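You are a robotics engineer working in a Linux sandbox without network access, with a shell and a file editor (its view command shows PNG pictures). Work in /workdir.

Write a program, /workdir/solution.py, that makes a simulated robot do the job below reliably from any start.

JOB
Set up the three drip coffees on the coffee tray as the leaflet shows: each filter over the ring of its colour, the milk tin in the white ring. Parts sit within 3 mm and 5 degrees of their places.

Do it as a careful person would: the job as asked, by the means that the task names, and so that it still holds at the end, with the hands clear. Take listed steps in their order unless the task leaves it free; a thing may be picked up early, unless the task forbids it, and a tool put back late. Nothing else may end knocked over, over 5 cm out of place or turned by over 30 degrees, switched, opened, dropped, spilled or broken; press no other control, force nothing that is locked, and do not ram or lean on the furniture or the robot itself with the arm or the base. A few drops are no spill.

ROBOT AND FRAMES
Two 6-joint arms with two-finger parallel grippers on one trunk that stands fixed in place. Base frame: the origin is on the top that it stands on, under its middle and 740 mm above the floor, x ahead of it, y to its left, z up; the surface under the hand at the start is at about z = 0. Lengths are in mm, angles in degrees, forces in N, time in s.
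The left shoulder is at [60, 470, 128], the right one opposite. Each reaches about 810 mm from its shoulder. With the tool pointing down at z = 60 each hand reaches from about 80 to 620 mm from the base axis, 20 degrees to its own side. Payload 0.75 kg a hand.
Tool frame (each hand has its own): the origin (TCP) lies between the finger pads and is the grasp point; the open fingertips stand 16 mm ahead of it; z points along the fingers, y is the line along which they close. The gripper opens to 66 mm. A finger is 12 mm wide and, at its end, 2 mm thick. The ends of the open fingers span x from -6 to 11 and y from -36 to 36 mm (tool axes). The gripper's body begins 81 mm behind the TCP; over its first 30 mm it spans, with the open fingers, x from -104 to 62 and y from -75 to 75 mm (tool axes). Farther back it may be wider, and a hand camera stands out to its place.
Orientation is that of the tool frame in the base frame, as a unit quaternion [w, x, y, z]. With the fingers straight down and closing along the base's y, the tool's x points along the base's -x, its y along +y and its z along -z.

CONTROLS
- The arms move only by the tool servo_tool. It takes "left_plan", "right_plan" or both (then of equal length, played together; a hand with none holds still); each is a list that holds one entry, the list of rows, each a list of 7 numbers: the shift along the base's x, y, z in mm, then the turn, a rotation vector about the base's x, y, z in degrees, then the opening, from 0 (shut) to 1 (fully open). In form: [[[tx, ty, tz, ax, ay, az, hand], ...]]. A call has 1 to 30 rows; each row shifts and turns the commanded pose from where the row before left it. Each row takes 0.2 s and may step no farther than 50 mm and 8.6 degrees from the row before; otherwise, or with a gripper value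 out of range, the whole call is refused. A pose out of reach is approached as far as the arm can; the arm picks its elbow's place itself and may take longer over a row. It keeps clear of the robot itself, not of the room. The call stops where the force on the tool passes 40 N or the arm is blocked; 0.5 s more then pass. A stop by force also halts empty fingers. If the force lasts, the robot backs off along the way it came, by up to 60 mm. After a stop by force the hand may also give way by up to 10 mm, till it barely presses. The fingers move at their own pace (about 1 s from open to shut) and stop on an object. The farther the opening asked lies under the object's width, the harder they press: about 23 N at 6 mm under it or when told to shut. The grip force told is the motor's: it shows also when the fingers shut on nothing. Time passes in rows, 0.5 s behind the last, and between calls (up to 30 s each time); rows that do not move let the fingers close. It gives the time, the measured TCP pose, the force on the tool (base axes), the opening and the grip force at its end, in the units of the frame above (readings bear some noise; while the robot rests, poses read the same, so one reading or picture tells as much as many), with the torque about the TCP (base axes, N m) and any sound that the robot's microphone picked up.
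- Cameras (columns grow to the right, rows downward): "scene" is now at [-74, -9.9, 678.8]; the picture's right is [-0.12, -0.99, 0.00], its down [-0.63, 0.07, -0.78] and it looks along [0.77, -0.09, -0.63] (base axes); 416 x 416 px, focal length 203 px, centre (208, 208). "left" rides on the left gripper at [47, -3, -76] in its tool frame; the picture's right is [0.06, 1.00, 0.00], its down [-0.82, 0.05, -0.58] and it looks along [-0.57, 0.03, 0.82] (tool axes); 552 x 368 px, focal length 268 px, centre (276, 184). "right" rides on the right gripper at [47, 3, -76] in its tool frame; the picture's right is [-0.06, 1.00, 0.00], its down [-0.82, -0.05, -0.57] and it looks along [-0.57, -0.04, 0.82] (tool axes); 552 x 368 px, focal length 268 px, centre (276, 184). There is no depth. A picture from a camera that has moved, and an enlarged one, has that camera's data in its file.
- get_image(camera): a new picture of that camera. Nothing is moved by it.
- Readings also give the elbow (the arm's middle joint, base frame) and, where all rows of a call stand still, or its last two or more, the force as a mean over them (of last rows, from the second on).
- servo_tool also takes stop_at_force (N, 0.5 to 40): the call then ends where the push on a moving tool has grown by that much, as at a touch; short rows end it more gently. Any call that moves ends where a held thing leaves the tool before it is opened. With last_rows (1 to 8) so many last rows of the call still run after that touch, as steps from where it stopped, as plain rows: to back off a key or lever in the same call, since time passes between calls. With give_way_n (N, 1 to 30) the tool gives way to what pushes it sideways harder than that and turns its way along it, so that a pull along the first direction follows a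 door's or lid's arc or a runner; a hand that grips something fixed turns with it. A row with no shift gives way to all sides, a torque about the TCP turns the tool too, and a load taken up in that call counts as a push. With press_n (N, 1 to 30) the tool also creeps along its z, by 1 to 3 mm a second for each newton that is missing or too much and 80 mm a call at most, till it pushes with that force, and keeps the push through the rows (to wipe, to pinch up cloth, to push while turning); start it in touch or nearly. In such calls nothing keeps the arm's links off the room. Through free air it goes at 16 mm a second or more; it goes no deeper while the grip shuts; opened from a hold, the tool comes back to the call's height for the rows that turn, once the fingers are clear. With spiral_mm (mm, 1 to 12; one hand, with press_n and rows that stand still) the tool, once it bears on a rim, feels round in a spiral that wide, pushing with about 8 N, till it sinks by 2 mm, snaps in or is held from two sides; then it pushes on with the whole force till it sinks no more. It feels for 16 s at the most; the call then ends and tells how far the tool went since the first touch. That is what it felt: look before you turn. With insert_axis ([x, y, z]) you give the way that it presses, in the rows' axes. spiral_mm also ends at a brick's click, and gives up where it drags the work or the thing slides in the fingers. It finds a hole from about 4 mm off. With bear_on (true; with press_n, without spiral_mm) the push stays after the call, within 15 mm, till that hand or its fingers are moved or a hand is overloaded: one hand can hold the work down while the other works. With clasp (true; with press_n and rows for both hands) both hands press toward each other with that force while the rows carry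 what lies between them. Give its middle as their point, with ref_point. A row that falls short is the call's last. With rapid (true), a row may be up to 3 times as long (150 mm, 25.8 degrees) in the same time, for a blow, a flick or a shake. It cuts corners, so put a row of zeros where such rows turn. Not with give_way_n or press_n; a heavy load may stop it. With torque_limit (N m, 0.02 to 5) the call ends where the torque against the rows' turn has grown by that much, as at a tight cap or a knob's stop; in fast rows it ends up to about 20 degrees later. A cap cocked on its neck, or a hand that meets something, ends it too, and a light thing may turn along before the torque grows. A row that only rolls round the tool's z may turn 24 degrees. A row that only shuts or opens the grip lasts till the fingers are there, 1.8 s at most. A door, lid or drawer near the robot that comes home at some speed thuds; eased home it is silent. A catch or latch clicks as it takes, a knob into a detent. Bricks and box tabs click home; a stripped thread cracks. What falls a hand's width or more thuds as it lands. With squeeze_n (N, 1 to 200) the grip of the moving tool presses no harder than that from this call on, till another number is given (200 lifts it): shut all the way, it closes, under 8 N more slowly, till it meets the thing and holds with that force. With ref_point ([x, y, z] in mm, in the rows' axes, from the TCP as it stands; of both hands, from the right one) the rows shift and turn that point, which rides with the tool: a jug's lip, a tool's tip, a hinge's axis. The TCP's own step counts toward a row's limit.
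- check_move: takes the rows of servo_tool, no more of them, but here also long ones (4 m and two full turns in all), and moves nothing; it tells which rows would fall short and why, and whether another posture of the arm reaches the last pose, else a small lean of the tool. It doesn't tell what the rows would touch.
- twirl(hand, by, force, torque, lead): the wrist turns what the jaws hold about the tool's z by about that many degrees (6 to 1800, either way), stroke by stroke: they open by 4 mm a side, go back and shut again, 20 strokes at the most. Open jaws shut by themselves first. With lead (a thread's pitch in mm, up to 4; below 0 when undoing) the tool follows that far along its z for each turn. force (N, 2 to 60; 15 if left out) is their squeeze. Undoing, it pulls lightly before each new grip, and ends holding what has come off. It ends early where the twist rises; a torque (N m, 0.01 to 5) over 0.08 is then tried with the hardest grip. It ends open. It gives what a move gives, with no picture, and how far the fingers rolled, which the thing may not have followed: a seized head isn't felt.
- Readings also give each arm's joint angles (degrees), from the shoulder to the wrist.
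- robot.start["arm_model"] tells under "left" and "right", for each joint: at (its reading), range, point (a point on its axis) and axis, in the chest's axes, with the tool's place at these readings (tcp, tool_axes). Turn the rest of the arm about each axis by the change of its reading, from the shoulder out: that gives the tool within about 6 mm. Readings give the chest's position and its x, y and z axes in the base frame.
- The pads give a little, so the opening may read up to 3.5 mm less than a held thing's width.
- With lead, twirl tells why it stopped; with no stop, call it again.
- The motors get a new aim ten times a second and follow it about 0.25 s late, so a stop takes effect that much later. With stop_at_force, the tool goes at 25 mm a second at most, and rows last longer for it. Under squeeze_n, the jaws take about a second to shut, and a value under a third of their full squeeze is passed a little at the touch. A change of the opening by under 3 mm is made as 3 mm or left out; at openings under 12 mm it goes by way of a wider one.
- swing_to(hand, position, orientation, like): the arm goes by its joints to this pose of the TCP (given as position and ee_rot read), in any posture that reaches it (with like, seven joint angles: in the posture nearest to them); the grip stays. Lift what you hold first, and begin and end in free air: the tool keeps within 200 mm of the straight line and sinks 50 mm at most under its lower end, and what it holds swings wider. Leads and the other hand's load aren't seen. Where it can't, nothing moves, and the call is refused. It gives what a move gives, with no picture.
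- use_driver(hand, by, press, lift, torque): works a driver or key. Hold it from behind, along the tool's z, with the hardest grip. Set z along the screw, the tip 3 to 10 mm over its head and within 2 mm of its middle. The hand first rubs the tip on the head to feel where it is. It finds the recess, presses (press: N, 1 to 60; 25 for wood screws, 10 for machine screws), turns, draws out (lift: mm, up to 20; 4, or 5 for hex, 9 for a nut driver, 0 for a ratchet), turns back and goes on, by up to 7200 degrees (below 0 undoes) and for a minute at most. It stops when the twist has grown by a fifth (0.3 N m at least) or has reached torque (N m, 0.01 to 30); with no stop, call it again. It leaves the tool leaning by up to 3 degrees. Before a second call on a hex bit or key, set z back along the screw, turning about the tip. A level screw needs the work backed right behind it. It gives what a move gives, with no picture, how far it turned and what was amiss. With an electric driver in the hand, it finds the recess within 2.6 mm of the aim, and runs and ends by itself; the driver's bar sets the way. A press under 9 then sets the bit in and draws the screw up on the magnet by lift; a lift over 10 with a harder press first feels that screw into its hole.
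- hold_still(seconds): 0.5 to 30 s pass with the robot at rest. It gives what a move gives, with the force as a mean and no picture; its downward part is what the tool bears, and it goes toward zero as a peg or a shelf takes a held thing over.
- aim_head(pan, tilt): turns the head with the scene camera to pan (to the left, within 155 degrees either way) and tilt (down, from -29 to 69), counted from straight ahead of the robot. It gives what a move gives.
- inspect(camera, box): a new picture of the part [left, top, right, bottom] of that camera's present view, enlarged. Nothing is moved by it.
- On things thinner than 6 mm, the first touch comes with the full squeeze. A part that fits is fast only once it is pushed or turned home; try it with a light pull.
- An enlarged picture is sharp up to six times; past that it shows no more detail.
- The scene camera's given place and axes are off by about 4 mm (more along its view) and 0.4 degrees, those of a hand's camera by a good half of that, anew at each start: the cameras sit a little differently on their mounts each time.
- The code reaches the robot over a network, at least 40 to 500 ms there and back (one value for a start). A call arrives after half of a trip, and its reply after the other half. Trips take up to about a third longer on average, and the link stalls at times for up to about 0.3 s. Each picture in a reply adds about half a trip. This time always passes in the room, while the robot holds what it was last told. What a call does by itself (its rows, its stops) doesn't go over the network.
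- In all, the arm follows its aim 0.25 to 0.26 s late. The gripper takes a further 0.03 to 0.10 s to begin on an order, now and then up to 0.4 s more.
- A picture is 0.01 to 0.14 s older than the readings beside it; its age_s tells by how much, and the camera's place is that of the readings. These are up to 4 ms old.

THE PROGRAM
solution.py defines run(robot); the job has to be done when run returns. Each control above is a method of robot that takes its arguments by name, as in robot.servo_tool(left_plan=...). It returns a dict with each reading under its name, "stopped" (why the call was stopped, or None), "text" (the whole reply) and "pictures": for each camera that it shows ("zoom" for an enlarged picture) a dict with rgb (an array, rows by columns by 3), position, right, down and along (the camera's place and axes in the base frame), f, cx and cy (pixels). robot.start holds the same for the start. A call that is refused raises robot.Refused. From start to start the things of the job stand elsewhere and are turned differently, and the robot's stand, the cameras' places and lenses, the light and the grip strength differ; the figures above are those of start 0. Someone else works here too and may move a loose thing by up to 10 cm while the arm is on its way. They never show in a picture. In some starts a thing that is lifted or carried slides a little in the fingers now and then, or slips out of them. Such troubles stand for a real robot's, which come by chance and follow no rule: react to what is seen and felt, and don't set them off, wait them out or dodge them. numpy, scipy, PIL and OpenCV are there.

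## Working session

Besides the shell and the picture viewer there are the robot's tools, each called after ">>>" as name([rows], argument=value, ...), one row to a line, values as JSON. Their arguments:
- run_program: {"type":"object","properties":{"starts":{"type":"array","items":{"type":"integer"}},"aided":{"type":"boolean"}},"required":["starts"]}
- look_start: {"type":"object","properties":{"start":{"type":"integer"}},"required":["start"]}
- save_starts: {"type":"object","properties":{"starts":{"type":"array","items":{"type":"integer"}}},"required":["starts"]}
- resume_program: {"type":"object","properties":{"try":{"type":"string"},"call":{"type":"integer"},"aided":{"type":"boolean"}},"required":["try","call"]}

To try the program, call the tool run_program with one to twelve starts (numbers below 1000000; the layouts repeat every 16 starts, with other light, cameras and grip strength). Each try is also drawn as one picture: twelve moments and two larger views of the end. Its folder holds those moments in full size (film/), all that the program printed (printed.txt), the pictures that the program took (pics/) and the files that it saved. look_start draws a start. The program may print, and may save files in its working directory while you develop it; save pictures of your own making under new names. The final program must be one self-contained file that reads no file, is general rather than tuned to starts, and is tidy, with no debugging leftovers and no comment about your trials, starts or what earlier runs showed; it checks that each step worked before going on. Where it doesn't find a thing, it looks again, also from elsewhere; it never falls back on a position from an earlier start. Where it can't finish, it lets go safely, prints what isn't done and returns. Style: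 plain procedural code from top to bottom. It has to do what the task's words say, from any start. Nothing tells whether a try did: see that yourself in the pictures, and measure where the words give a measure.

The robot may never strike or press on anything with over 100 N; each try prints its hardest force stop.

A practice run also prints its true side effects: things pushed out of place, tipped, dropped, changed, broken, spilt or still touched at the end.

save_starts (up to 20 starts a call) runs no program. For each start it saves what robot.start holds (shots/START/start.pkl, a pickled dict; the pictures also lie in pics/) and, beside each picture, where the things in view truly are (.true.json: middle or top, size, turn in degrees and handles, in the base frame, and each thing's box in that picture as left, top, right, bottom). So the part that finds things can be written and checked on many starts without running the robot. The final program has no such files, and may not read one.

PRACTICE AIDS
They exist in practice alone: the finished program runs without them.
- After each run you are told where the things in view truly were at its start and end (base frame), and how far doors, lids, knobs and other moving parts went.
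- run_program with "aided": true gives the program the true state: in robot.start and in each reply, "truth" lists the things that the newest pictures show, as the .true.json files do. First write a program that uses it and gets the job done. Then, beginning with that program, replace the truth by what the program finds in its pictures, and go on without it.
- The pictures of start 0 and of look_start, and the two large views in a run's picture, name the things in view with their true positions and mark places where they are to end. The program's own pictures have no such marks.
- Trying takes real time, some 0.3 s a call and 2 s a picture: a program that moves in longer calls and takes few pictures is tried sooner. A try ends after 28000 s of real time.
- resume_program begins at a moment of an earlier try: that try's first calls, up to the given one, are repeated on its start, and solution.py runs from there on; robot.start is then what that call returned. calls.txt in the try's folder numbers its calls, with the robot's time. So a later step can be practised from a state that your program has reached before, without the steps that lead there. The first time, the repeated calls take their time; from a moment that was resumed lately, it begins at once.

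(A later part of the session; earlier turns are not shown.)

View /workdir/viz/hands.png

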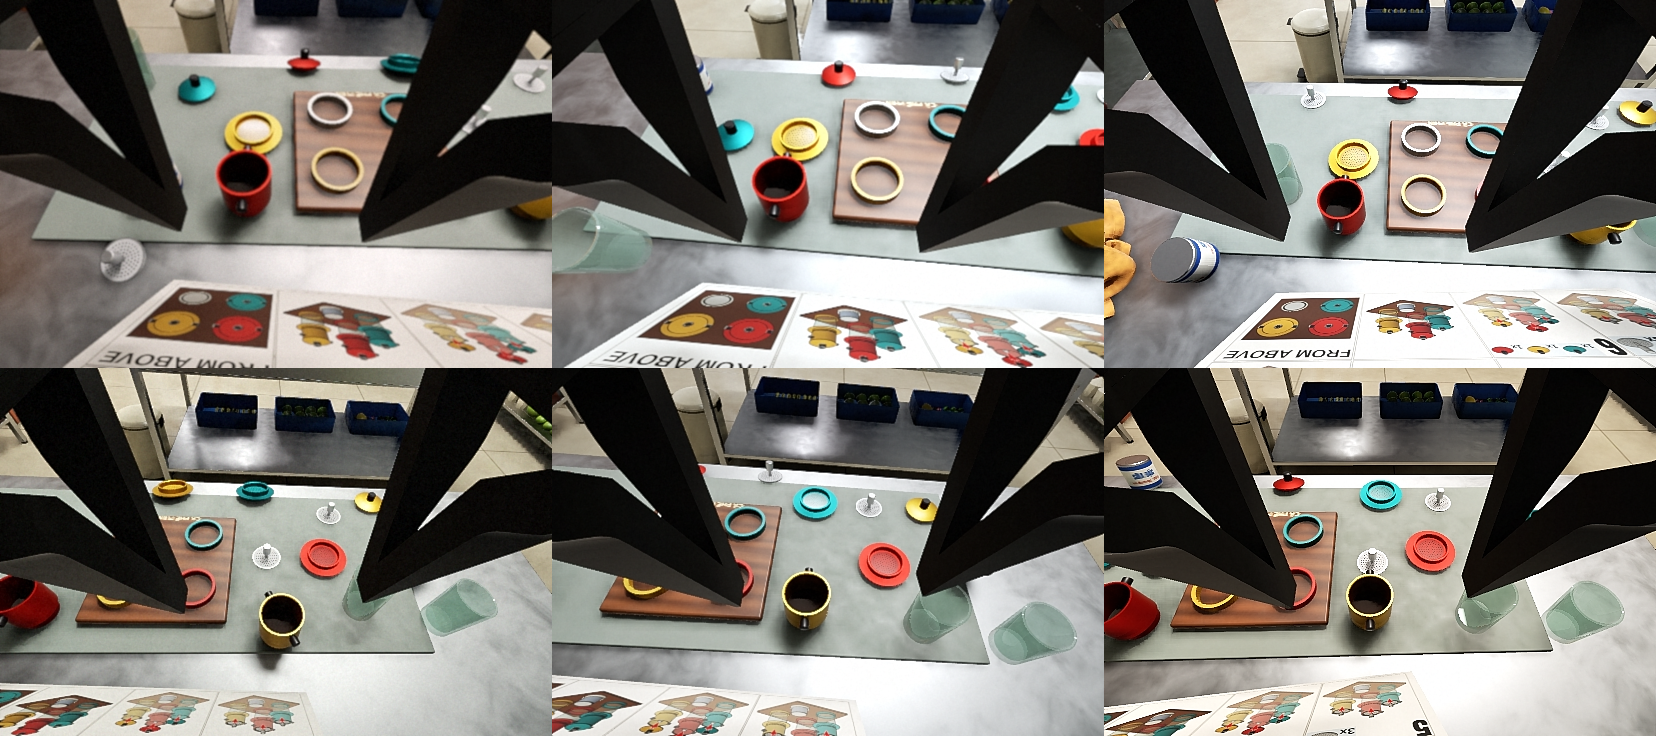

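```bash
cd /workdir; cat > solution.py <<'EOF'
import numpy as np, time, pickle, cv2
from scipy.spatial.transform import Rotation as Rot
def quat(R):
    x,y,z,w=Rot.from_matrix(R).as_quat(); return [float(w),float(x),float(y),float(z)]
DOWN=np.diag([-1.,1,-1])
def ori(yaw,tilt=0):
    return Rot.from_euler('z',yaw,degrees=True).as_matrix()@Rot.from_euler('y',-tilt,degrees=True).as_matrix()@DOWN
def run(robot):
    print([m for m in dir(robot) if not m.startswith('_')])
    r=robot.servo_tool(left_plan=[[[0,0,30,0,0,0,1]]*3],right_plan=[[[0,0,30,0,0,0,1]]*3])
    print(r['text']); print(r.keys(), r['pictures'].keys())
    r=robot.swing_to(hand='left',position=[300,560,300],orientation=quat(ori(0)))
    print(r['text'])
    r=robot.swing_to(hand='right',position=[300,-560,300],orientation=quat(ori(0)))
    print(r['text'])
    r=robot.aim_head(pan=-6,tilt=50)
    print(r['text'], r['pictures'].keys())
    r=robot.get_image(camera='scene')
    for box in ([90,150,330,260],[100,170,170,240],[160,170,230,240],[220,170,290,240],[260,170,330,240]):
        r=robot.inspect(camera='scene',box=box)
        print(r['text']); z=r['pictures']['zoom']; print({k:(v.shape if k=='rgb' else v) for k,v in z.items()})
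    for hand,y in (('right',-130),('left',60)):
        r=robot.swing_to(hand=hand,position=[380,y,300],orientation=quat(ori(180)))
        print(r['text'])
        r=robot.get_image(camera=hand)
        for box in ([0,0,276,184],[276,0,552,184],[138,92,414,276]):
            r=robot.inspect(camera=hand,box=box)
            z=r['pictures']['zoom']; print({k:(v.shape if k=='rgb' else v) for k,v in z.items()})
        r=robot.get_image(camera='scene')
        r=robot.swing_to(hand=hand,position=[300,560*np.sign(y),300],orientation=quat(ori(0)))
EOF
```

```text
(no output)
```

>>> run_program(starts=[0], aided=true)

```text
start 0: the program crashed; ended at 14 s after 18 calls; force stops 0; side effects: none; picture: runs/003_start0/film.png
truly, at the start (base frame, mm): coffee tray middle [482.0, -20.0, 21.0], turned 90.0 degrees; small drip glass middle [408.0, -449.0, 44.0], turned -159.0 degrees; red drip plate middle [502.0, -277.0, 17.0], turned 90.0 degrees; red filter chamber middle [397.0, 139.0, 39.0], turned 180.0 degrees; coffee press disc middle [653.0, -69.0, 24.0], turned -146.0 degrees; red filter lid middle [590.0, 188.0, 23.0], turned 76.0 degrees; small drip glass middle [375.0, -281.0, 48.0], turned 84.0 degrees; gold drip plate middle [502.0, 139.0, 17.0], turned 90.0 degrees; gold filter chamber middle [397.0, -179.0, 39.0], turned 180.0 degrees; coffee press disc middle [607.0, -277.0, 24.0], turned 90.0 degrees; gold filter lid middle [649.0, -352.0, 23.0], turned 163.0 degrees; small drip glass middle [489.0, 252.0, 48.0], turned -20.0 degrees; teal drip plate middle [607.0, -179.0, 17.0], turned 90.0 degrees; teal filter chamber middle [494.0, -417.0, 39.0], turned 95.0 degrees; coffee press disc middle [682.0, 233.0, 20.0], turned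 -5.0 degrees; teal filter lid middle [588.0, 324.0, 23.0], turned 67.0 degrees
truly, at the end (base frame, mm): coffee tray middle [482.0, -20.0, 21.0], turned 90.0 degrees; small drip glass middle [408.0, -449.0, 44.0], turned -159.0 degrees; red drip plate middle [502.0, -277.0, 17.0], turned 90.0 degrees; red filter chamber middle [397.0, 139.0, 39.0], turned 180.0 degrees; coffee press disc middle [653.0, -69.0, 24.0], turned -146.0 degrees; red filter lid middle [590.0, 188.0, 23.0], turned 76.0 degrees; small drip glass middle [375.0, -281.0, 48.0], turned 84.0 degrees; gold drip plate middle [502.0, 139.0, 17.0], turned 90.0 degrees; gold filter chamber middle [397.0, -179.0, 39.0], turned 180.0 degrees; coffee press disc middle [607.0, -277.0, 24.0], turned 90.0 degrees; gold filter lid middle [649.0, -352.0, 23.0], turned 163.0 degrees; small drip glass middle [489.0, 252.0, 48.0], turned -20.0 degrees; teal drip plate middle [607.0, -179.0, 17.0], turned 90.0 degrees; teal filter chamber middle [494.0, -417.0, 39.0], turned 95.0 degrees; coffee press disc middle [682.0, 233.0, 20.0], turned -5.0 degrees; teal filter lid middle [588.0, 324.0, 23.0], turned 67.0 degrees
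[ 0.6381, -0.0671, -0.767 ]), 'f': 1206.6, 'cx': -71.3, 'cy': 225.8, 'age_s': 0.041, 'rgb': (416, 416, 3)}
5.94 times; it has an f, cx and cy of its own
{'position': array([-82.7,  -8.2, 663. ]), 'right': array([-0.1046, -0.9945,  0.    ]), 'down': array([-0.7628,  0.0802, -0.6416]), 'along': array([ 0.6381, -0.0671, -0.767 ]), 'f': 1206.6, 'cx': -309.0, 'cy': 225.8, 'age_s': 0.046, 'rgb': (416, 416, 3)}
time: 10.0
left_position: [301.7, 561.3, 295.1]
left_ee_rot: [-0.01, 0.0, 1.0, -0.003]
left_ft_force: [2.8, 0.8, 0.4]
left_torque: [0.03, -0.01, -0.01]
left_opening: 66.1
left_gripper_force: 0.1
left_joint angles: [-20.6, -17.1, 0.0, 95.0, -0.1, 103.2, -20.7]
left_elbow: [31.2, 459.1, 432.2]
right_position: [380.7, -130.2, 291.5]
right_ee_rot: [0.008, 1.0, -0.004, -0.008]
right_ft_force: [-4.6, -4.4, -4.7]
right_torque: [0.06, 0.01, -0.04]
right_opening: 66.1
right_gripper_force: 0.1
right_joint angles: [46.7, 30.7, 0.0, 32.5, -0.1, 118.2, -132.9]
right_elbow: [199.9, -320.9, 355.9]
chest position: [0.1, 0.1, 127.9]
chest axes: [[1.0, 0.0, 0.0], [0.0, 1.0, 0.0], [0.0, 0.0, 1.0]]
head pan, tilt: [-6.0, 50.1]
{'position': array([ 428.5, -132.3,  366.3]), 'right': array([-0.0675, -0.9975,  0.0214]), 'down': array([-0.8075,  0.0672,  0.5861]), 'along': array([-0.5861,  0.0223, -0.81  ]), 'f': 535.3, 'cx': 552.0, 'cy': 368.0, 'age_s': 0.049, 'rgb': (368, 552, 3)}
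{'position': array([ 428.5, -132.3,  366.3]), 'right': array([-0.0674, -0.9975,  0.0213]), 'down': array([-0.8075,  0.0671,  0.5861]), 'along': array([-0.586 ,  0.0223, -0.81  ]), 'f': 535.3, 'cx': 0.0, 'cy': 368.0, 'age_s': 0.043, 'rgb': (368, 552, 3)}
{'position': array([ 428.5, -132.3,  366.3]), 'right': array([-0.0674, -0.9975,  0.0213]), 'down': array([-0.8076,  0.0671,  0.586 ]), 'along': array([-0.586 ,  0.0223, -0.8101]), 'f': 535.3, 'cx': 276.0, 'cy': 184.0, 'age_s': 0.048, 'rgb': (368, 552, 3)}
Traceback (most recent call last):
  File "solution.py", line 23, in run
    r=robot.swing_to(hand=hand,position=[380,y,300],orientation=quat(ori(180)))
Refused: it found no way there; nothing moved
```

```bash
cd /workdir; ls -R runs/003_start0; cat runs/003_start0/calls.txt; head -60 runs/003_start0/printed.txt | cut -c1-400
```

```text
runs/003_start0:
calls.txt
film
film.png
pics
printed.txt
solution.py

runs/003_start0/film:
00_0s.png
01_0s.png
02_6s.png
03_6s.png
04_6s.png
05_6s.png
06_6s.png
07_11s.png
08_11s.png
09_11s.png
10_14s.png
11_14s.png

runs/003_start0/pics:
000_left.json
000_left.png
000_right.json
000_right.png
000_scene.json
000_scene.png
006_scene.json
006_scene.png
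007_zoom.json
007_zoom.png
008_zoom.json
008_zoom.png
009_zoom.json
009_zoom.png
010_zoom.json
010_zoom.png
011_zoom.json
011_zoom.png
013_right.json
013_right.png
014_zoom.json
014_zoom.png
015_zoom.json
015_zoom.png
016_zoom.json
016_zoom.png
017_scene.json
017_scene.png
1 1.3 s servo_tool
2 2.7 s swing_to
3 4.8 s swing_to
4 6.1 s aim_head
5 6.3 s get_image
6 6.5 s inspect
7 6.8 s inspect
8 7.1 s inspect
9 7.4 s inspect
10 7.6 s inspect
11 10.0 s swing_to
12 10.2 s get_image
13 10.5 s inspect
14 10.7 s inspect
15 11.0 s inspect
16 11.3 s get_image
17 13.7 s swing_to
['Refused', 'start']
time: 1.3
left_position: [347.2, 693.5, 299.6]
left_ee_rot: [-0.012, -0.002, 1.0, -0.008]
left_ft_force: [-2.8, -2.4, -3.1]
left_torque: [0.01, -0.02, 0.0]
left_opening: 66.1
left_gripper_force: 0.1
left_joint angles: [-37.8, 3.8, 0.0, 71.5, -0.2, 106.3, -37.7]
left_elbow: [123.1, 519.1, 423.0]
right_position: [354.3, -218.9, 310.2]
right_ee_rot: [-0.007, -0.004, 1.0, -0.005]
right_ft_force: [-2.8, -2.9, -4.0]
right_torque: [0.03, -0.03, -0.05]
right_opening: 66.1
right_gripper_force: 0.1
right_joint angles: [40.5, 9.0, 0.0, 62.6, 0.0, 109.5, 40.0]
right_elbow: [141.0, -401.0, 415.2]
left joints allow a turn about the tool's z of: [130.0, -210.0]
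right joints allow a turn about the tool's z of: [130.0, -210.0]
chest position: [0.1, 0.1, 127.9]
chest axes: [[1.0, 0.0, 0.0], [0.0, 1.0, 0.0], [0.0, 0.0, 1.0]]
head pan, tilt: [-6.6, 39.1]
dict_keys(['stopped', 'text', 'time', 'left_position', 'left_ee_rot', 'left_ft_force', 'left_torque', 'left_opening', 'left_gripper_force', 'left_joint angles', 'left_elbow', 'right_position', 'right_ee_rot', 'right_ft_force', 'right_torque', 'right_opening', 'right_gripper_force', 'right_joint angles', 'right_elbow', "left joints allow a turn about the tool's z of", "right joints allow a turn abo
time: 2.7
left_position: [302.4, 561.6, 295.6]
left_ee_rot: [-0.01, 0.0, 1.0, -0.003]
left_ft_force: [1.9, 0.4, 2.1]
left_torque: [-0.02, 0.03, -0.05]
left_opening: 66.1
left_gripper_force: 0.1
left_joint angles: [-20.6, -16.9, 0.0, 94.8, -0.1, 103.2, -20.7]
left_elbow: [32.0, 458.9, 431.8]
right_position: [354.3, -218.8, 310.6]
right_ee_rot: [-0.007, -0.004, 1.0, -0.006]
right_ft_force: [-3.1, -2.0, -2.9]
right_torque: [0.03, -0.02, 0.02]
right_opening: 66.1
right_gripper_force: 0.1
right_joint angles: [40.5, 9.1, 0.0, 62.3, 0.0, 109.7, 40.0]
right_elbow: [141.0, -401.0, 415.2]
chest position: [0.1, 0.1, 127.9]
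chest axes: [[1.0, 0.0, 0.0], [0.0, 1.0, 0.0], [0.0, 0.0, 1.0]]
head pan, tilt: [-6.6, 39.1]
time: 4.8
left_position: [302.0, 561.4, 295.6]
left_ee_rot: [-0.01, 0.0, 1.0, -0.003]
left_ft_force: [2.1, 1.0, 1.7]
left_torque: [0.03, 0.02, -0.03]
left_opening: 66.1
left_gripper_force: 0.1
left_joint angles: [-20.6, -17.0, 0.0, 94.9, -0.1, 103.2, -20.7]
left_elbow: [31.2, 459.1, 432.2]
right_position: [302.8, -559.6, 295.9]
right_ee_rot: [-0.009, -0.001, 1.0, 0.003]
right_ft_force: [3.0, -0.2, 1.2]
right_torque: [0.04, 0.04, -0.05]
right_opening: 66.1
right_gripper_force: 0.1
right_joint angles: [-20.3, -16.9, 0.0, 94.8, 0.0, 103.3, -20.4]
```

```bash
cd /workdir; python3 -c "
import cv2,numpy as np
p='runs/003_start0/pics/'
r=lambda n:cv2.imread(p+n+'.png')
cv2.imwrite('viz/a.png',np.vstack([np.hstack([r('014_zoom'),r('015_zoom')]),np.hstack([r('013_right'),r('016_zoom')])]))
cv2.imwrite('viz/b.png',np.hstack([r('008_zoom'),r('009_zoom'),r('010_zoom'),r('011_zoom')]))
print(r('007_zoom').shape)
"
```

```text
(416, 416, 3)
```

View /workdir/viz/a.png

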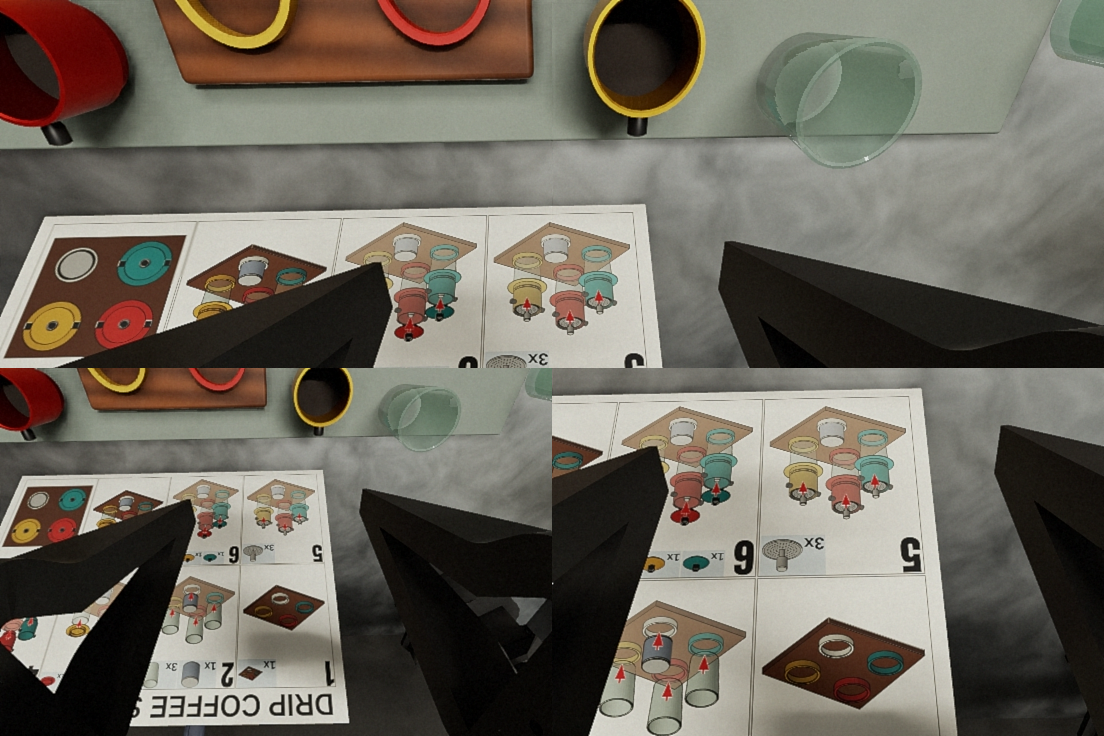

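View /workdir/viz/b.png

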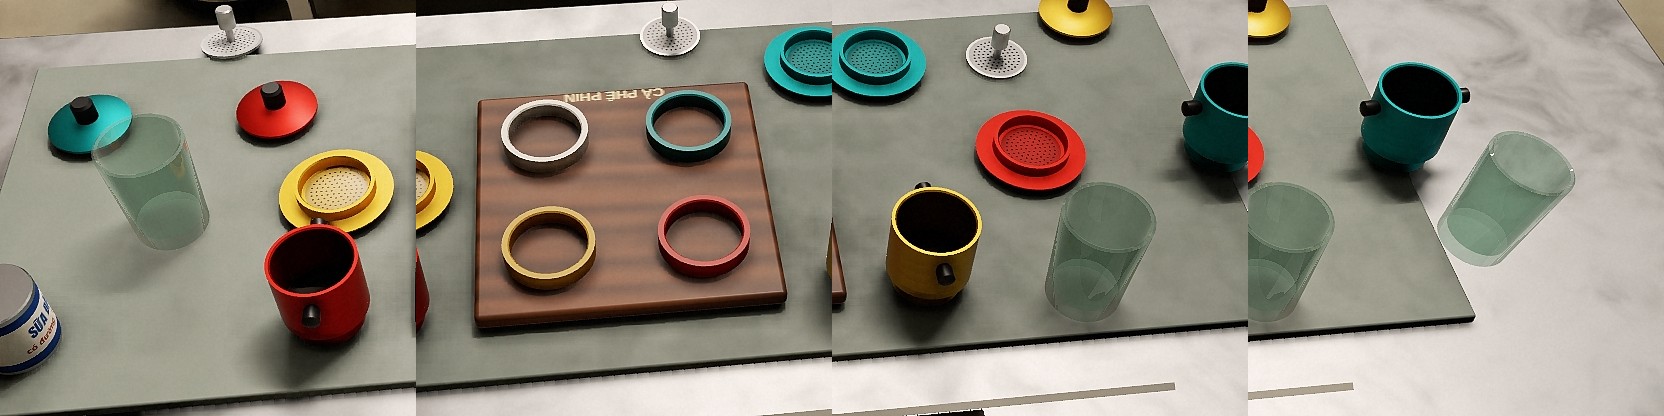

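View /workdir/runs/003_start0/film.png

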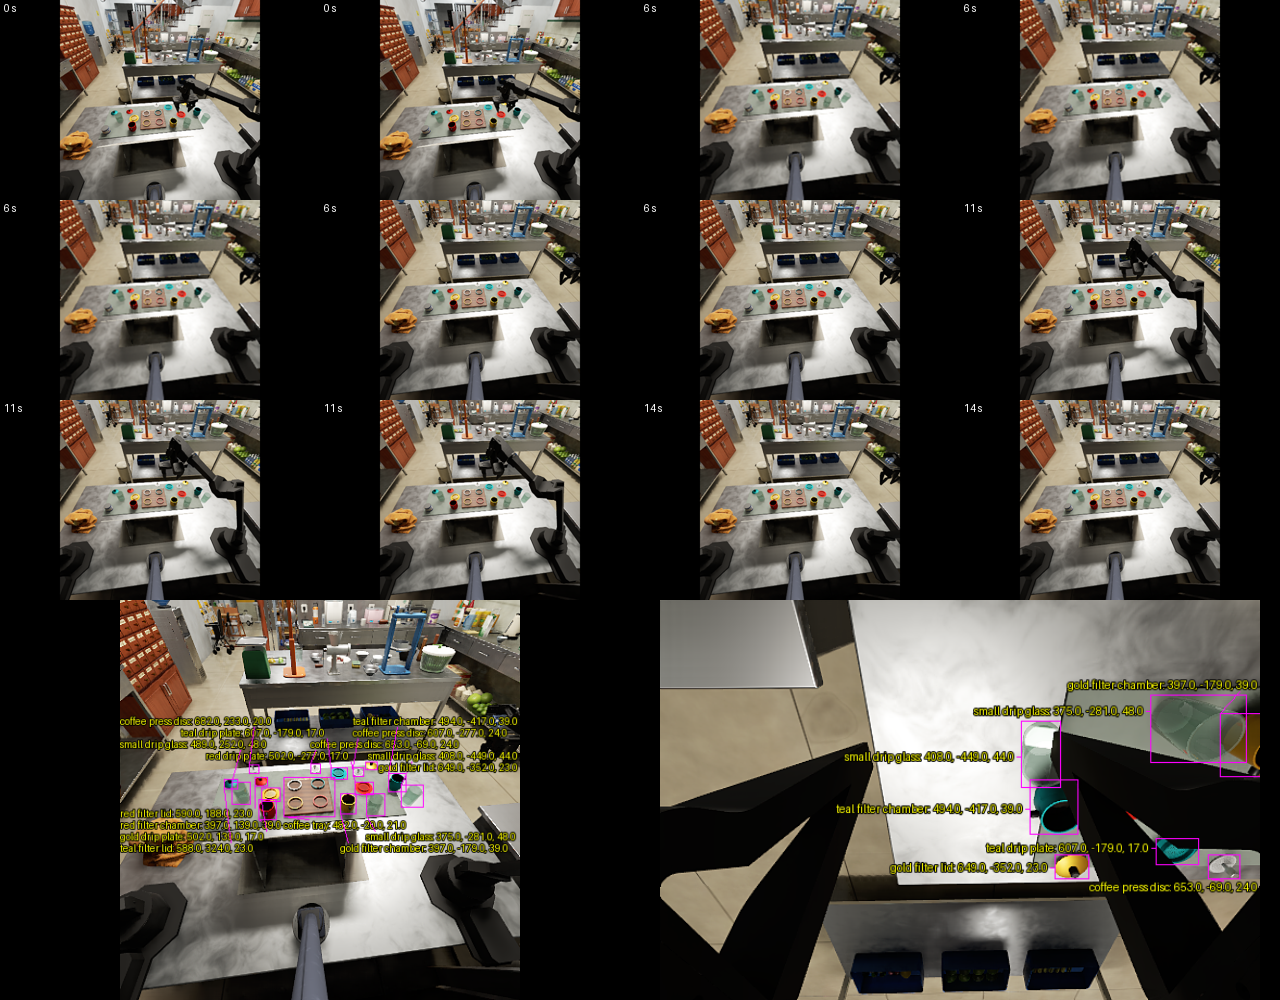

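```bash
cd /workdir; cat > solution.py <<'EOF'
import numpy as np, time, pickle, cv2
from scipy.spatial.transform import Rotation as Rot
def quat(R):
    x,y,z,w=Rot.from_matrix(R).as_quat(); return [float(w),float(x),float(y),float(z)]
DOWN=np.diag([-1.,1,-1])
def ori(yaw,tilt=0):
    return Rot.from_euler('z',yaw,degrees=True).as_matrix()@Rot.from_euler('y',-tilt,degrees=True).as_matrix()@DOWN
def run(robot):
    r=robot.servo_tool(left_plan=[[[0,0,30,0,0,0,1]]*2],right_plan=[[[0,0,30,0,0,0,1]]*2])
    r=robot.swing_to(hand='left',position=[300,560,300],orientation=quat(ori(0)))
    r=robot.swing_to(hand='right',position=[340,-130,300],orientation=quat(ori(180)))
    for k in range(3):
        r=robot.get_image(camera='right')
        for box in ([186,80,366,200],[186,180,366,300]):
            r=robot.inspect(camera='right',box=box)
        if k<2: r=robot.servo_tool(right_plan=[[[-10,40,0,0,0,0,1]]*3])
        print(r['text'])
EOF
```

```text
(no output)
```

>>> run_program(starts=[0,1])

```text
start 0: the program ran to its end; ended at 10 s after 14 calls; force stops 0; side effects: none; picture: runs/004_start0/film.png
truly, at the start (base frame, mm): coffee tray middle [482.0, -20.0, 21.0], turned 90.0 degrees; small drip glass middle [408.0, -449.0, 44.0], turned -159.0 degrees; red drip plate middle [502.0, -277.0, 17.0], turned 90.0 degrees; red filter chamber middle [397.0, 139.0, 39.0], turned 180.0 degrees; coffee press disc middle [653.0, -69.0, 24.0], turned -146.0 degrees; red filter lid middle [590.0, 188.0, 23.0], turned 76.0 degrees; small drip glass middle [375.0, -281.0, 48.0], turned 84.0 degrees; gold drip plate middle [502.0, 139.0, 17.0], turned 90.0 degrees; gold filter chamber middle [397.0, -179.0, 39.0], turned 180.0 degrees;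 coffee press disc middle [607.0, -277.0, 24.0], turned 90.0 degrees; gold filter lid middle [649.0, -352.0, 23.0], turned 163.0 degrees; small drip glass middle [489.0, 252.0, 48.0], turned -20.0 degrees; teal drip plate middle [607.0, -179.0, 17.0], turned 90.0 degrees; teal filter chamber middle [494.0, -417.0, 39.0], turned 95.0 degrees; coffee press disc middle [682.0, 233.0, 20.0], turned -5.0 degrees; teal filter lid middle [588.0, 324.0, 23.0], turned 67.0 degrees
truly, at the end (base frame, mm): coffee tray middle [482.0, -20.0, 21.0], turned 90.0 degrees; red drip plate middle [502.0, -277.0, 17.0], turned 90.0 degrees; red filter chamber middle [397.0, 139.0, 39.0], turned 180.0 degrees; coffee press disc middle [653.0, -69.0, 24.0], turned -146.0 degrees; red filter lid middle [590.0, 188.0, 23.0], turned 76.0 degrees; small drip glass middle [375.0, -281.0, 48.0], turned 84.0 degrees; gold drip plate middle [502.0, 139.0, 17.0], turned 90.0 degrees; gold filter chamber middle [397.0, -179.0, 39.0], turned 180.0 degrees; coffee press disc middle [607.0, -277.0, 24.0], turned 90.0 degrees; gold filter lid middle [649.0, -352.0, 23.0], turned 163.0 degrees; small drip glass middle [489.0, 252.0, 48.0], turned -20.0 degrees; teal drip plate middle [607.0, -179.0, 17.0], turned 90.0 degrees; teal filter chamber middle [494.0, -417.0, 39.0], turned 95.0 degrees; coffee press disc middle [682.0, 233.0, 20.0], turned -5.0 degrees; teal filter lid middle [588.0, 324.0, 23.0], turned 67.0 degrees; small milk tin middle [397.0, 335.0, 34.0], turned 90.0 degrees
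time: 7.4
left_position: [301.5, 561.9, 294.8]
left_ee_rot: [-0.01, -0.001, 1.0, -0.005]
left_ft_force: [2.1, 0.8, 1.2]
left_torque: [0.01, -0.05, 0.01]
left_opening: 66.1
left_gripper_force: 0.0
left_joint angles: [-20.9, -17.0, 0.0, 95.0, 0.1, 103.2, -20.8]
left_elbow: [31.1, 459.1, 431.8]
right_position: [323.0, -68.0, 289.6]
right_ee_rot: [0.009, 1.0, 0.003, -0.005]
right_ft_force: [-1.8, -3.7, -1.2]
right_torque: [-0.01, 0.01, 0.02]
right_opening: 66.1
right_gripper_force: 0.0
right_joint angles: [56.8, 38.1, 0.0, 19.2, -0.1, 123.9, -123.6]
right_elbow: [187.0, -276.0, 327.1]
right hand out of reach, approached as far as the arm can: row 2 (row 2: joint 5 at its end (1 is at the shoulder); short by 19.0 mm and 0.0 degrees)
right joints allow a turn about the tool's z of: [290.0, -50.0]
chest position: [0.1, 0.1, 127.9]
chest axes: [[1.0, 0.0, 0.0], [0.0, 1.0, 0.0], [0.0, 0.0, 1.0]]
head pan, tilt: [-6.6, 39.1]
time: 9.1
left_position: [301.4, 561.8, 294.8]
left_ee_rot: [-0.01, -0.001, 1.0, -0.005]
left_ft_force: [2.1, 0.6, 1.0]
left_torque: [0.03, -0.04, -0.02]
left_opening: 66.1
left_gripper_force: 0.1
left_joint angles: [-20.9, -17.0, 0.0, 95.1, 0.1, 103.2, -20.8]
left_elbow: [31.1, 459.1, 431.8]
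right_position: [324.4, -66.2, 289.4]
right_ee_rot: [0.008, 1.0, 0.001, -0.004]
right_ft_force: [-1.4, -2.6, -1.0]
right_torque: [0.07, -0.02, 0.04]
right_opening: 66.1
right_gripper_force: 0.1
right_joint angles: [56.8, 40.0, 0.0, 15.5, -0.1, 125.4, -123.4]
right_elbow: [191.2, -270.0, 319.9]
right hand out of reach, approached as far as the arm can: row 1 (row 1: joint 5 at its end (1 is at the shoulder); short by 41.0 mm and 0.0 degrees)
right joints allow a turn about the tool's z of: [290.0, -50.0]
chest position: [0.1, 0.1, 127.9]
chest axes: [[1.0, 0.0, 0.0], [0.0, 1.0, 0.0], [0.0, 0.0, 1.0]]
head pan, tilt: [-6.6, 39.1]
3.07 times; it has an f, cx and cy of its own

start 1: the program ran to its end; ended at 14 s after 14 calls; force stops 0; side effects: none; picture: runs/004_start1/film.png
truly, at the start (base frame, mm): coffee tray middle [482.0, -120.0, 21.0], turned 90.0 degrees; small drip glass middle [407.0, -514.0, 48.0], turned -143.0 degrees; red drip plate middle [505.0, -387.0, 17.0], turned -174.0 degrees; red filter chamber middle [397.0, 39.0, 39.0], turned 180.0 degrees; coffee press disc middle [532.0, -284.0, 24.0], turned -9.0 degrees; red filter lid middle [669.0, -38.0, 21.0], turned 145.0 degrees; small drip glass middle [355.0, -391.0, 48.0], turned -126.0 degrees; gold drip plate middle [502.0, 39.0, 17.0], turned 90.0 degrees; gold filter chamber middle [401.0, -299.0, 39.0], turned -6.0 degrees; coffee press disc middle [628.0, -412.0, 24.0], turned -177.0 degrees; gold filter lid middle [613.0, -547.0, 15.0], turned 148.0 degrees; small drip glass middle [604.0, 231.0, 48.0], turned -70.0 degrees; teal drip plate middle [667.0, -211.0, 15.0], turned 45.0 degrees; teal filter chamber middle [502.0, -475.0, 39.0], turned 180.0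 degrees; coffee press disc middle [319.0, 170.0, 20.0], turned 58.0 degrees; teal filter lid middle [593.0, 135.0, 23.0], turned 179.0 degrees
truly, at the end (base frame, mm): coffee tray middle [482.0, -120.0, 21.0], turned 90.0 degrees; red drip plate middle [505.0, -387.0, 17.0], turned -174.0 degrees; red filter chamber middle [397.0, 39.0, 39.0], turned 180.0 degrees; coffee press disc middle [532.0, -284.0, 24.0], turned -9.0 degrees; red filter lid middle [669.0, -38.0, 21.0], turned 145.0 degrees; small drip glass middle [355.0, -391.0, 48.0], turned -126.0 degrees; gold drip plate middle [502.0, 39.0, 17.0], turned 90.0 degrees; gold filter chamber middle [401.0, -299.0, 39.0], turned -6.0 degrees; coffee press disc middle [628.0, -412.0, 24.0], turned -177.0 degrees; gold filter lid middle [613.0, -547.0, 15.0], turned 148.0 degrees; small drip glass middle [604.0, 231.0, 48.0], turned -70.0 degrees; teal drip plate middle [667.0, -211.0, 15.0], turned 45.0 degrees; coffee press disc middle [319.0, 170.0, 20.0], turned 58.0 degrees; teal filter lid middle [593.0, 135.0, 23.0], turned 179.0 degrees; small milk tin middle [412.0, 147.0, 34.0], turned -114.0 degrees; coffee leaflet middle [195.0, -95.0, 133.0], turned 87.0 degrees
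time: 9.6
left_position: [301.7, 559.4, 295.4]
left_ee_rot: [-0.01, 0.0, 1.0, -0.002]
left_ft_force: [2.6, -0.5, 1.4]
left_torque: [-0.01, 0.04, 0.02]
left_opening: 66.0
left_gripper_force: 0.1
left_joint angles: [-20.1, -17.1, 0.0, 95.0, -0.2, 103.3, -20.3]
left_elbow: [31.0, 459.0, 432.1]
right_position: [325.2, -68.9, 291.5]
right_ee_rot: [0.008, 1.0, 0.002, -0.005]
right_ft_force: [-1.5, -2.1, -1.4]
right_torque: [0.07, -0.01, 0.02]
right_opening: 66.0
right_gripper_force: 0.0
right_joint angles: [56.5, 40.0, 0.0, 15.1, 0.0, 126.0, -123.7]
right_elbow: [192.0, -271.1, 320.0]
right hand out of reach, approached as far as the arm can: row 2 (row 2: joint 5 at its end (1 is at the shoulder); short by 21.0 mm and 0.0 degrees)
right joints allow a turn about the tool's z of: [290.0, -50.0]
chest position: [-0.0, 0.1, 128.1]
chest axes: [[1.0, 0.0, 0.0], [0.0, 1.0, 0.0], [0.0, 0.0, 1.0]]
head pan, tilt: [-10.6, 47.4]
time: 12.2
left_position: [301.5, 559.4, 295.3]
left_ee_rot: [-0.01, 0.0, 1.0, -0.002]
left_ft_force: [1.8, 0.1, 1.6]
left_torque: [-0.03, 0.01, 0.04]
left_opening: 66.0
left_gripper_force: 0.0
left_joint angles: [-20.1, -17.1, 0.0, 95.1, -0.2, 103.3, -20.3]
left_elbow: [30.1, 459.0, 431.8]
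right_position: [325.7, -68.2, 290.4]
right_ee_rot: [0.008, 1.0, 0.0, -0.006]
right_ft_force: [-0.5, -1.6, -0.8]
right_torque: [0.05, -0.03, 0.03]
right_opening: 66.0
right_gripper_force: 0.1
right_joint angles: [56.5, 41.0, 0.0, 13.3, 0.0, 126.7, -123.5]
right_elbow: [193.1, -267.9, 315.0]
right hand out of reach, approached as far as the arm can: row 1 (row 1: joint 5 at its end (1 is at the shoulder); short by 38.0 mm and 0.0 degrees)
right joints allow a turn about the tool's z of: [290.0, -50.0]
chest position: [-0.0, 0.1, 128.1]
chest axes: [[1.0, 0.0, 0.0], [0.0, 1.0, 0.0], [0.0, 0.0, 1.0]]
head pan, tilt: [-10.6, 47.4]
3.07 times; it has an f, cx and cy of its own
```

```bash
cd /workdir; ls runs/004_start0/pics/*.png; python3 -c "
import cv2,numpy as np,glob
rows=[]
for s in (0,1):
    fs=sorted(glob.glob(f'runs/004_start{s}/pics/*.png'))[3:]
    ims=[cv2.imread(f)[::-1,::-1] for f in fs]
    rows+= [np.hstack(ims[0:3]),np.hstack(ims[6:9])]
cv2.imwrite('viz/a.png',np.vstack(rows))
"
```

```text
runs/004_start0/pics/000_left.png
runs/004_start0/pics/000_right.png
runs/004_start0/pics/000_scene.png
runs/004_start0/pics/005_right.png
runs/004_start0/pics/006_zoom.png
runs/004_start0/pics/007_zoom.png
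runs/004_start0/pics/009_right.png
runs/004_start0/pics/010_zoom.png
runs/004_start0/pics/011_zoom.png
runs/004_start0/pics/013_right.png
runs/004_start0/pics/014_zoom.png
runs/004_start0/pics/015_zoom.png
```

View /workdir/viz/a.png

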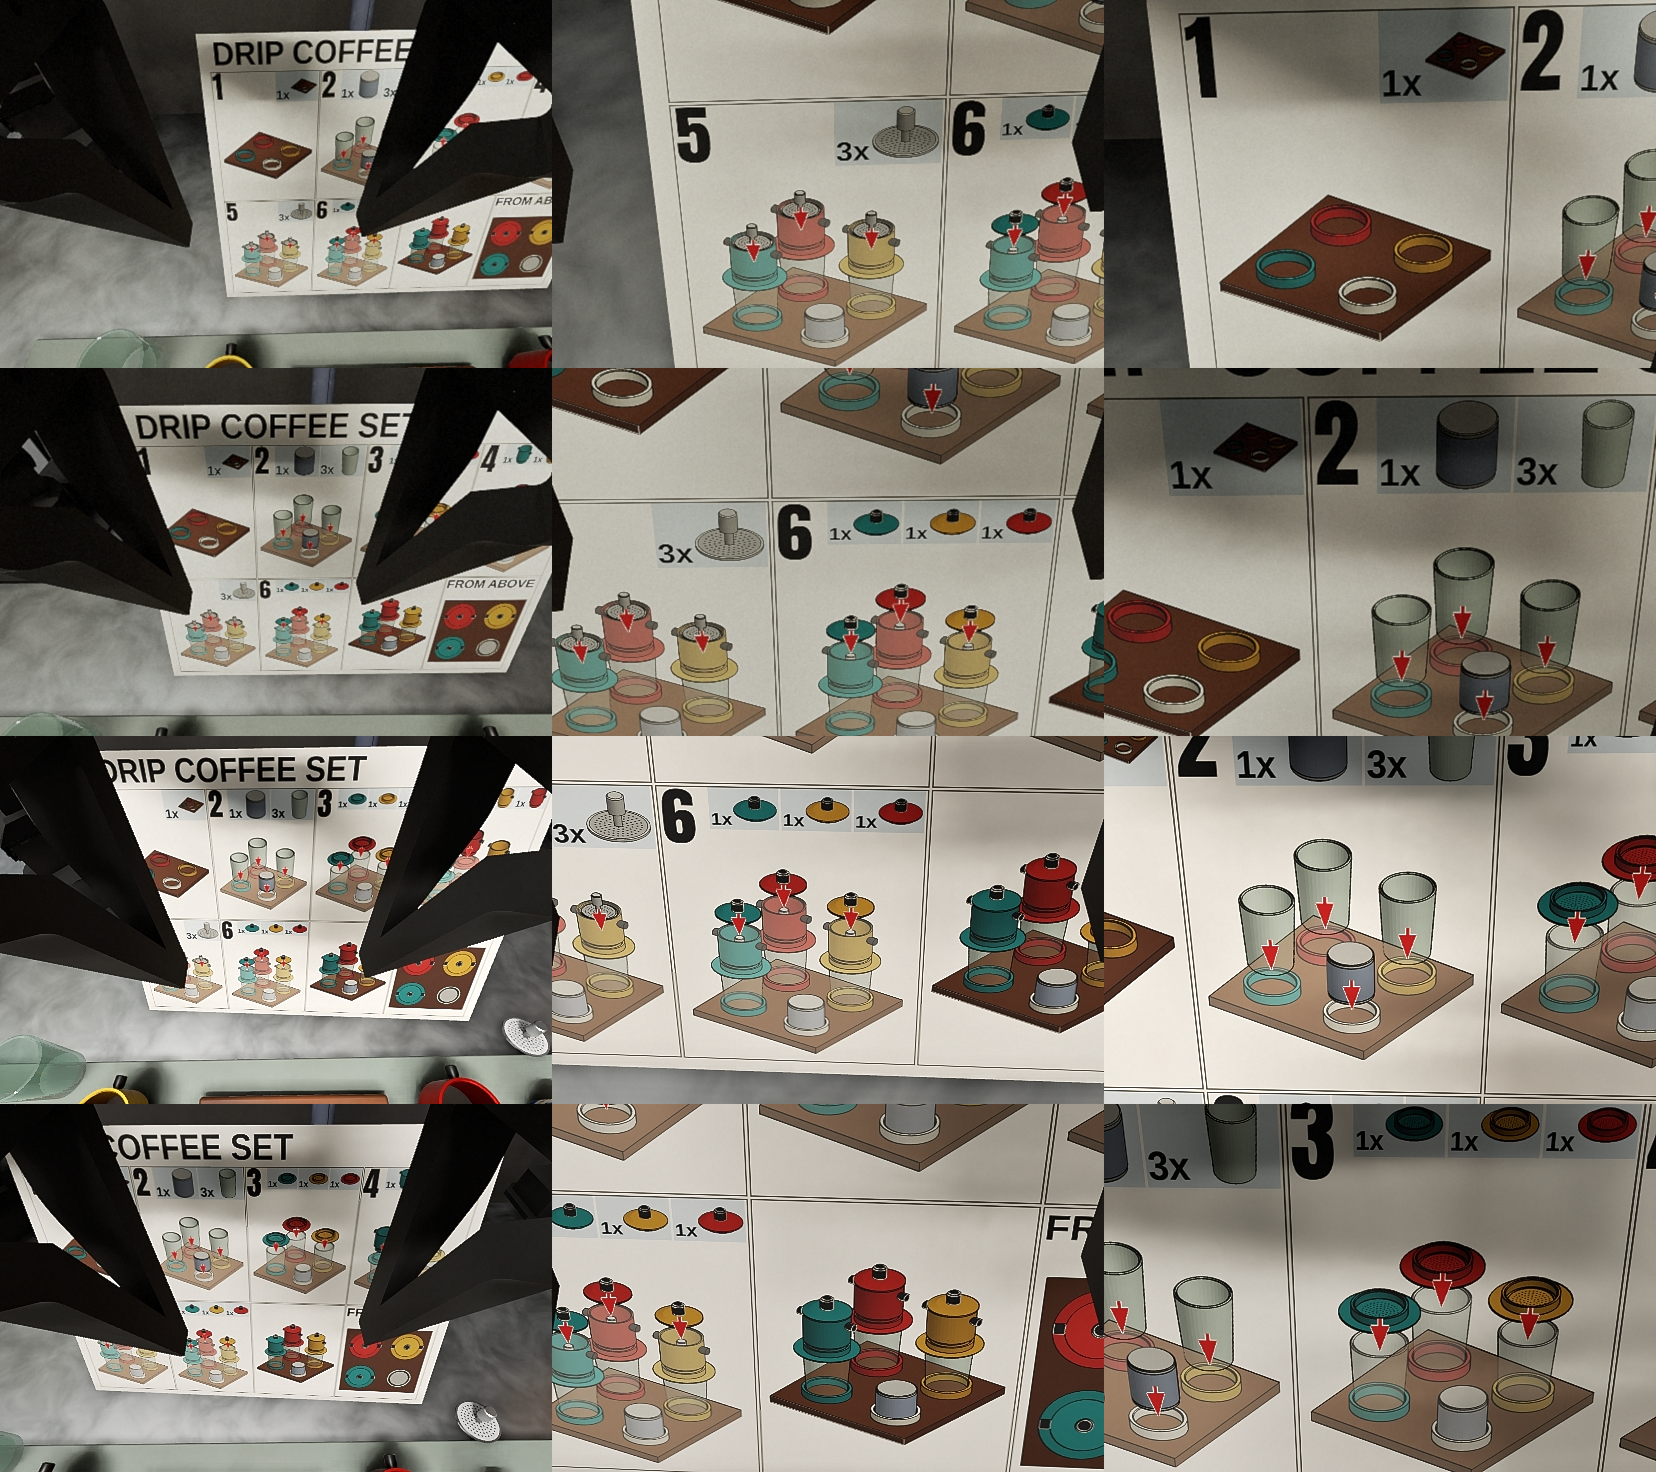

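```bash
cd /workdir; mkdir -p src dev
cat > dev/exp_common.py <<'EOF'
import numpy as np, time, pickle, cv2
from scipy.spatial.transform import Rotation as Rot
def quat(R):
    x,y,z,w=Rot.from_matrix(R).as_quat(); return [float(w),float(x),float(y),float(z)]
def mat(q): return Rot.from_quat([q[1],q[2],q[3],q[0]]).as_matrix()
DOWN=np.diag([-1.,1,-1])
def ori(yaw,tilt=0):
    return Rot.from_euler('z',yaw,degrees=True).as_matrix()@Rot.from_euler('y',-tilt,degrees=True).as_matrix()@DOWN
LOG=[]
def log(tag,r):
    LOG.append((tag,r)); return r
def save():
    pickle.dump(LOG,open('log.pkl','wb'))
def project(p,X):
    d=np.asarray(X,float)-p['position']; z=d@p['along']
    return np.stack([p['cx']+p['f']*(d@p['right'])/z,p['cy']+p['f']*(d@p['down'])/z],-1)
def park(robot):
    robot.servo_tool(left_plan=[[[0,0,20,0,0,0,1]]*2],right_plan=[[[0,0,20,0,0,0,1]]*2])
    robot.swing_to(hand='left',position=[300,430,300],orientation=quat(ori(0)))
    robot.swing_to(hand='right',position=[300,-470,300],orientation=quat(ori(0)))
    robot.aim_head(pan=-6,tilt=50)
def survey(robot):
    p=log('scene',robot.get_image(camera='scene'))['pictures']['scene']
    uv=project(p,[[x,y,z] for x in (280,720) for y in (-590,410) for z in (0,90)])
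    lo,hi=uv.min(0),uv.max(0)
    nx,ny=np.ceil((hi-lo)/68).astype(int)
    for j in range(ny):
        for i in range(nx):
            c=(lo+hi)/2+68*(np.array([i,j])-(np.array([nx,ny])-1)/2)
            b=[int(c[0])-35,int(c[1])-35,int(c[0])+35,int(c[1])+35]
            log('tile',robot.inspect(camera='scene',box=b))
def goto(robot,hand,cmd,p,R,grip=1):
    d=np.array(p,float)-cmd[0]; w=Rot.from_matrix(R@cmd[1].T).as_rotvec(degrees=True)
    n=int(max(1,np.ceil(np.linalg.norm(d)/30),np.ceil(np.linalg.norm(w)/7)))
    r=robot.servo_tool(**{hand+'_plan':[[list(map(float,d/n))+list(map(float,w/n))+[grip]]*n]})
    cmd[0]=np.array(p,float); cmd[1]=R
    return r
EOF
cat dev/exp_common.py > solution.py; cat >> solution.py <<'EOF'
def run(robot):
    park(robot); survey(robot)
    h='right'
    log('swing',robot.swing_to(hand=h,position=[400,-130,200],orientation=quat(ori(45,20))))
    log('pic',robot.get_image(camera=h))
    for k in range(3):
        log('zero',robot.servo_tool(right_plan=[[[0,0,0,0,0,0,1]]]))
    for ax in range(3):
        for s in [1]*6+[-1]*10+[1]*4:
            row=[0,0,0,0,0,0,1]; row[ax]=s*1.5
            log('step%d %d'%(ax,s),robot.servo_tool(right_plan=[[row]]))
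            log('pic',robot.get_image(camera=h))
    save()
EOF
```

```text
(no output)
```

>>> run_program(starts=[0], aided=true)

```text
start 0: the program ran to its end; ended at 83 s after 140 calls; force stops 0; side effects: none; picture: runs/005_start0/film.png
truly, at the start (base frame, mm): coffee tray middle [482.0, -20.0, 21.0], turned 90.0 degrees; small drip glass middle [408.0, -449.0, 44.0], turned -159.0 degrees; red drip plate middle [502.0, -277.0, 17.0], turned 90.0 degrees; red filter chamber middle [397.0, 139.0, 39.0], turned 180.0 degrees; coffee press disc middle [653.0, -69.0, 24.0], turned -146.0 degrees; red filter lid middle [590.0, 188.0, 23.0], turned 76.0 degrees; small drip glass middle [375.0, -281.0, 48.0], turned 84.0 degrees; gold drip plate middle [502.0, 139.0, 17.0], turned 90.0 degrees; gold filter chamber middle [397.0, -179.0, 39.0], turned 180.0 degrees; coffee press disc middle [607.0, -277.0, 24.0], turned 90.0 degrees; gold filter lid middle [649.0, -352.0, 23.0], turned 163.0 degrees; small drip glass middle [489.0, 252.0, 48.0], turned -20.0 degrees; teal drip plate middle [607.0, -179.0, 17.0], turned 90.0 degrees; teal filter chamber middle [494.0, -417.0, 39.0], turned 95.0 degrees; coffee press disc middle [682.0, 233.0, 20.0], turned -5.0 degrees; teal filter lid middle [588.0, 324.0, 23.0], turned 67.0 degrees
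truly, at the end (base frame, mm): coffee tray middle [482.0, -20.0, 21.0], turned 90.0 degrees; small drip glass middle [408.0, -449.0, 44.0], turned -159.0 degrees; red drip plate middle [502.0, -277.0, 17.0], turned 90.0 degrees; red filter chamber middle [397.0, 139.0, 39.0], turned 180.0 degrees; coffee press disc middle [653.0, -69.0, 24.0], turned -146.0 degrees; red filter lid middle [590.0, 188.0, 23.0], turned 76.0 degrees; small drip glass middle [375.0, -281.0, 48.0], turned 84.0 degrees; gold drip plate middle [502.0, 139.0, 17.0], turned 90.0 degrees; gold filter chamber middle [397.0, -179.0, 39.0], turned 180.0 degrees; coffee press disc middle [607.0, -277.0, 24.0], turned 90.0 degrees; gold filter lid middle [649.0, -352.0, 23.0], turned 163.0 degrees; small drip glass middle [489.0, 252.0, 48.0], turned -20.0 degrees; teal drip plate middle [607.0, -179.0, 17.0], turned 90.0 degrees; teal filter chamber middle [494.0, -417.0, 39.0], turned 95.0 degrees; coffee press disc middle [682.0, 233.0, 20.0], turned -5.0 degrees; teal filter lid middle [588.0, 324.0, 23.0], turned 67.0 degrees
```

```bash
cd /workdir; ls runs/005_start0; python3 -c "
import pickle,numpy as np,cv2
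L=pickle.load(open('runs/005_start0/log.pkl','rb'))
prev=None;out=[]
ref=None
for i,(t,r) in enumerate(L):
    if t.startswith(('swing','zero','step')):
        p=L[i+1][1]['pictures']['right'] if L[i+1][0]=='pic' else None
        s=''
        if p is not None:
            g=cv2.cvtColor(p['rgb'],cv2.COLOR_RGB2GRAY).astype(np.float32)
            if ref is None: ref=g; p0=p; cv2.imwrite('viz/a.png',p['rgb'][:,:,::-1]); D=(p['position'][2]-24)/-(p['along']-0.3*p['down'])[2]; X=p['position']+D*(p['along']-0.3*p['down'])
            d=X-p['position']; uv=np.array([d@p['right'],d@p['down']])/(d@p['along'])*p['f']+[276,184]
            T=ref[64:144,216:336]; m=cv2.matchTemplate(g[34:174,186:366],T,cv2.TM_CCOEFF_NORMED); _,_,_,(x,y)=cv2.minMaxLoc(m)
            sp=lambda a,b,c:(a-c)/(2*(a-2*b+c))
            sh=np.array([x+sp(*m[y,x-1:x+2])-30,y+sp(*m[y-1:y+2,x])-30])
            s='pred %5.1f %5.1f seen %5.1f %5.1f'%(uv[0]-276,uv[1]-184+0.3*p['f'],*sh)
        print(t,'%.1f'%r['time'],r['right_position'],np.round(L[i+1][1]['right_position']-np.array(r['right_position']),1),r['right_ft_force'],s)
"
```

```text
calls.txt
film
film.png
log.pkl
pics
printed.txt
solution.pyTraceback (most recent call last):
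  File "<string>", line 18, in <module>
    print(t,'%.1f'%r['time'],r['right_position'],np.round(L[i+1][1]['right_position']-np.array(r['right_position']),1),r['right_ft_force'],s)
                                                          ~~~~~~~~~^^^^^^^^^^^^^^^^^^
KeyError: 'right_position'
```

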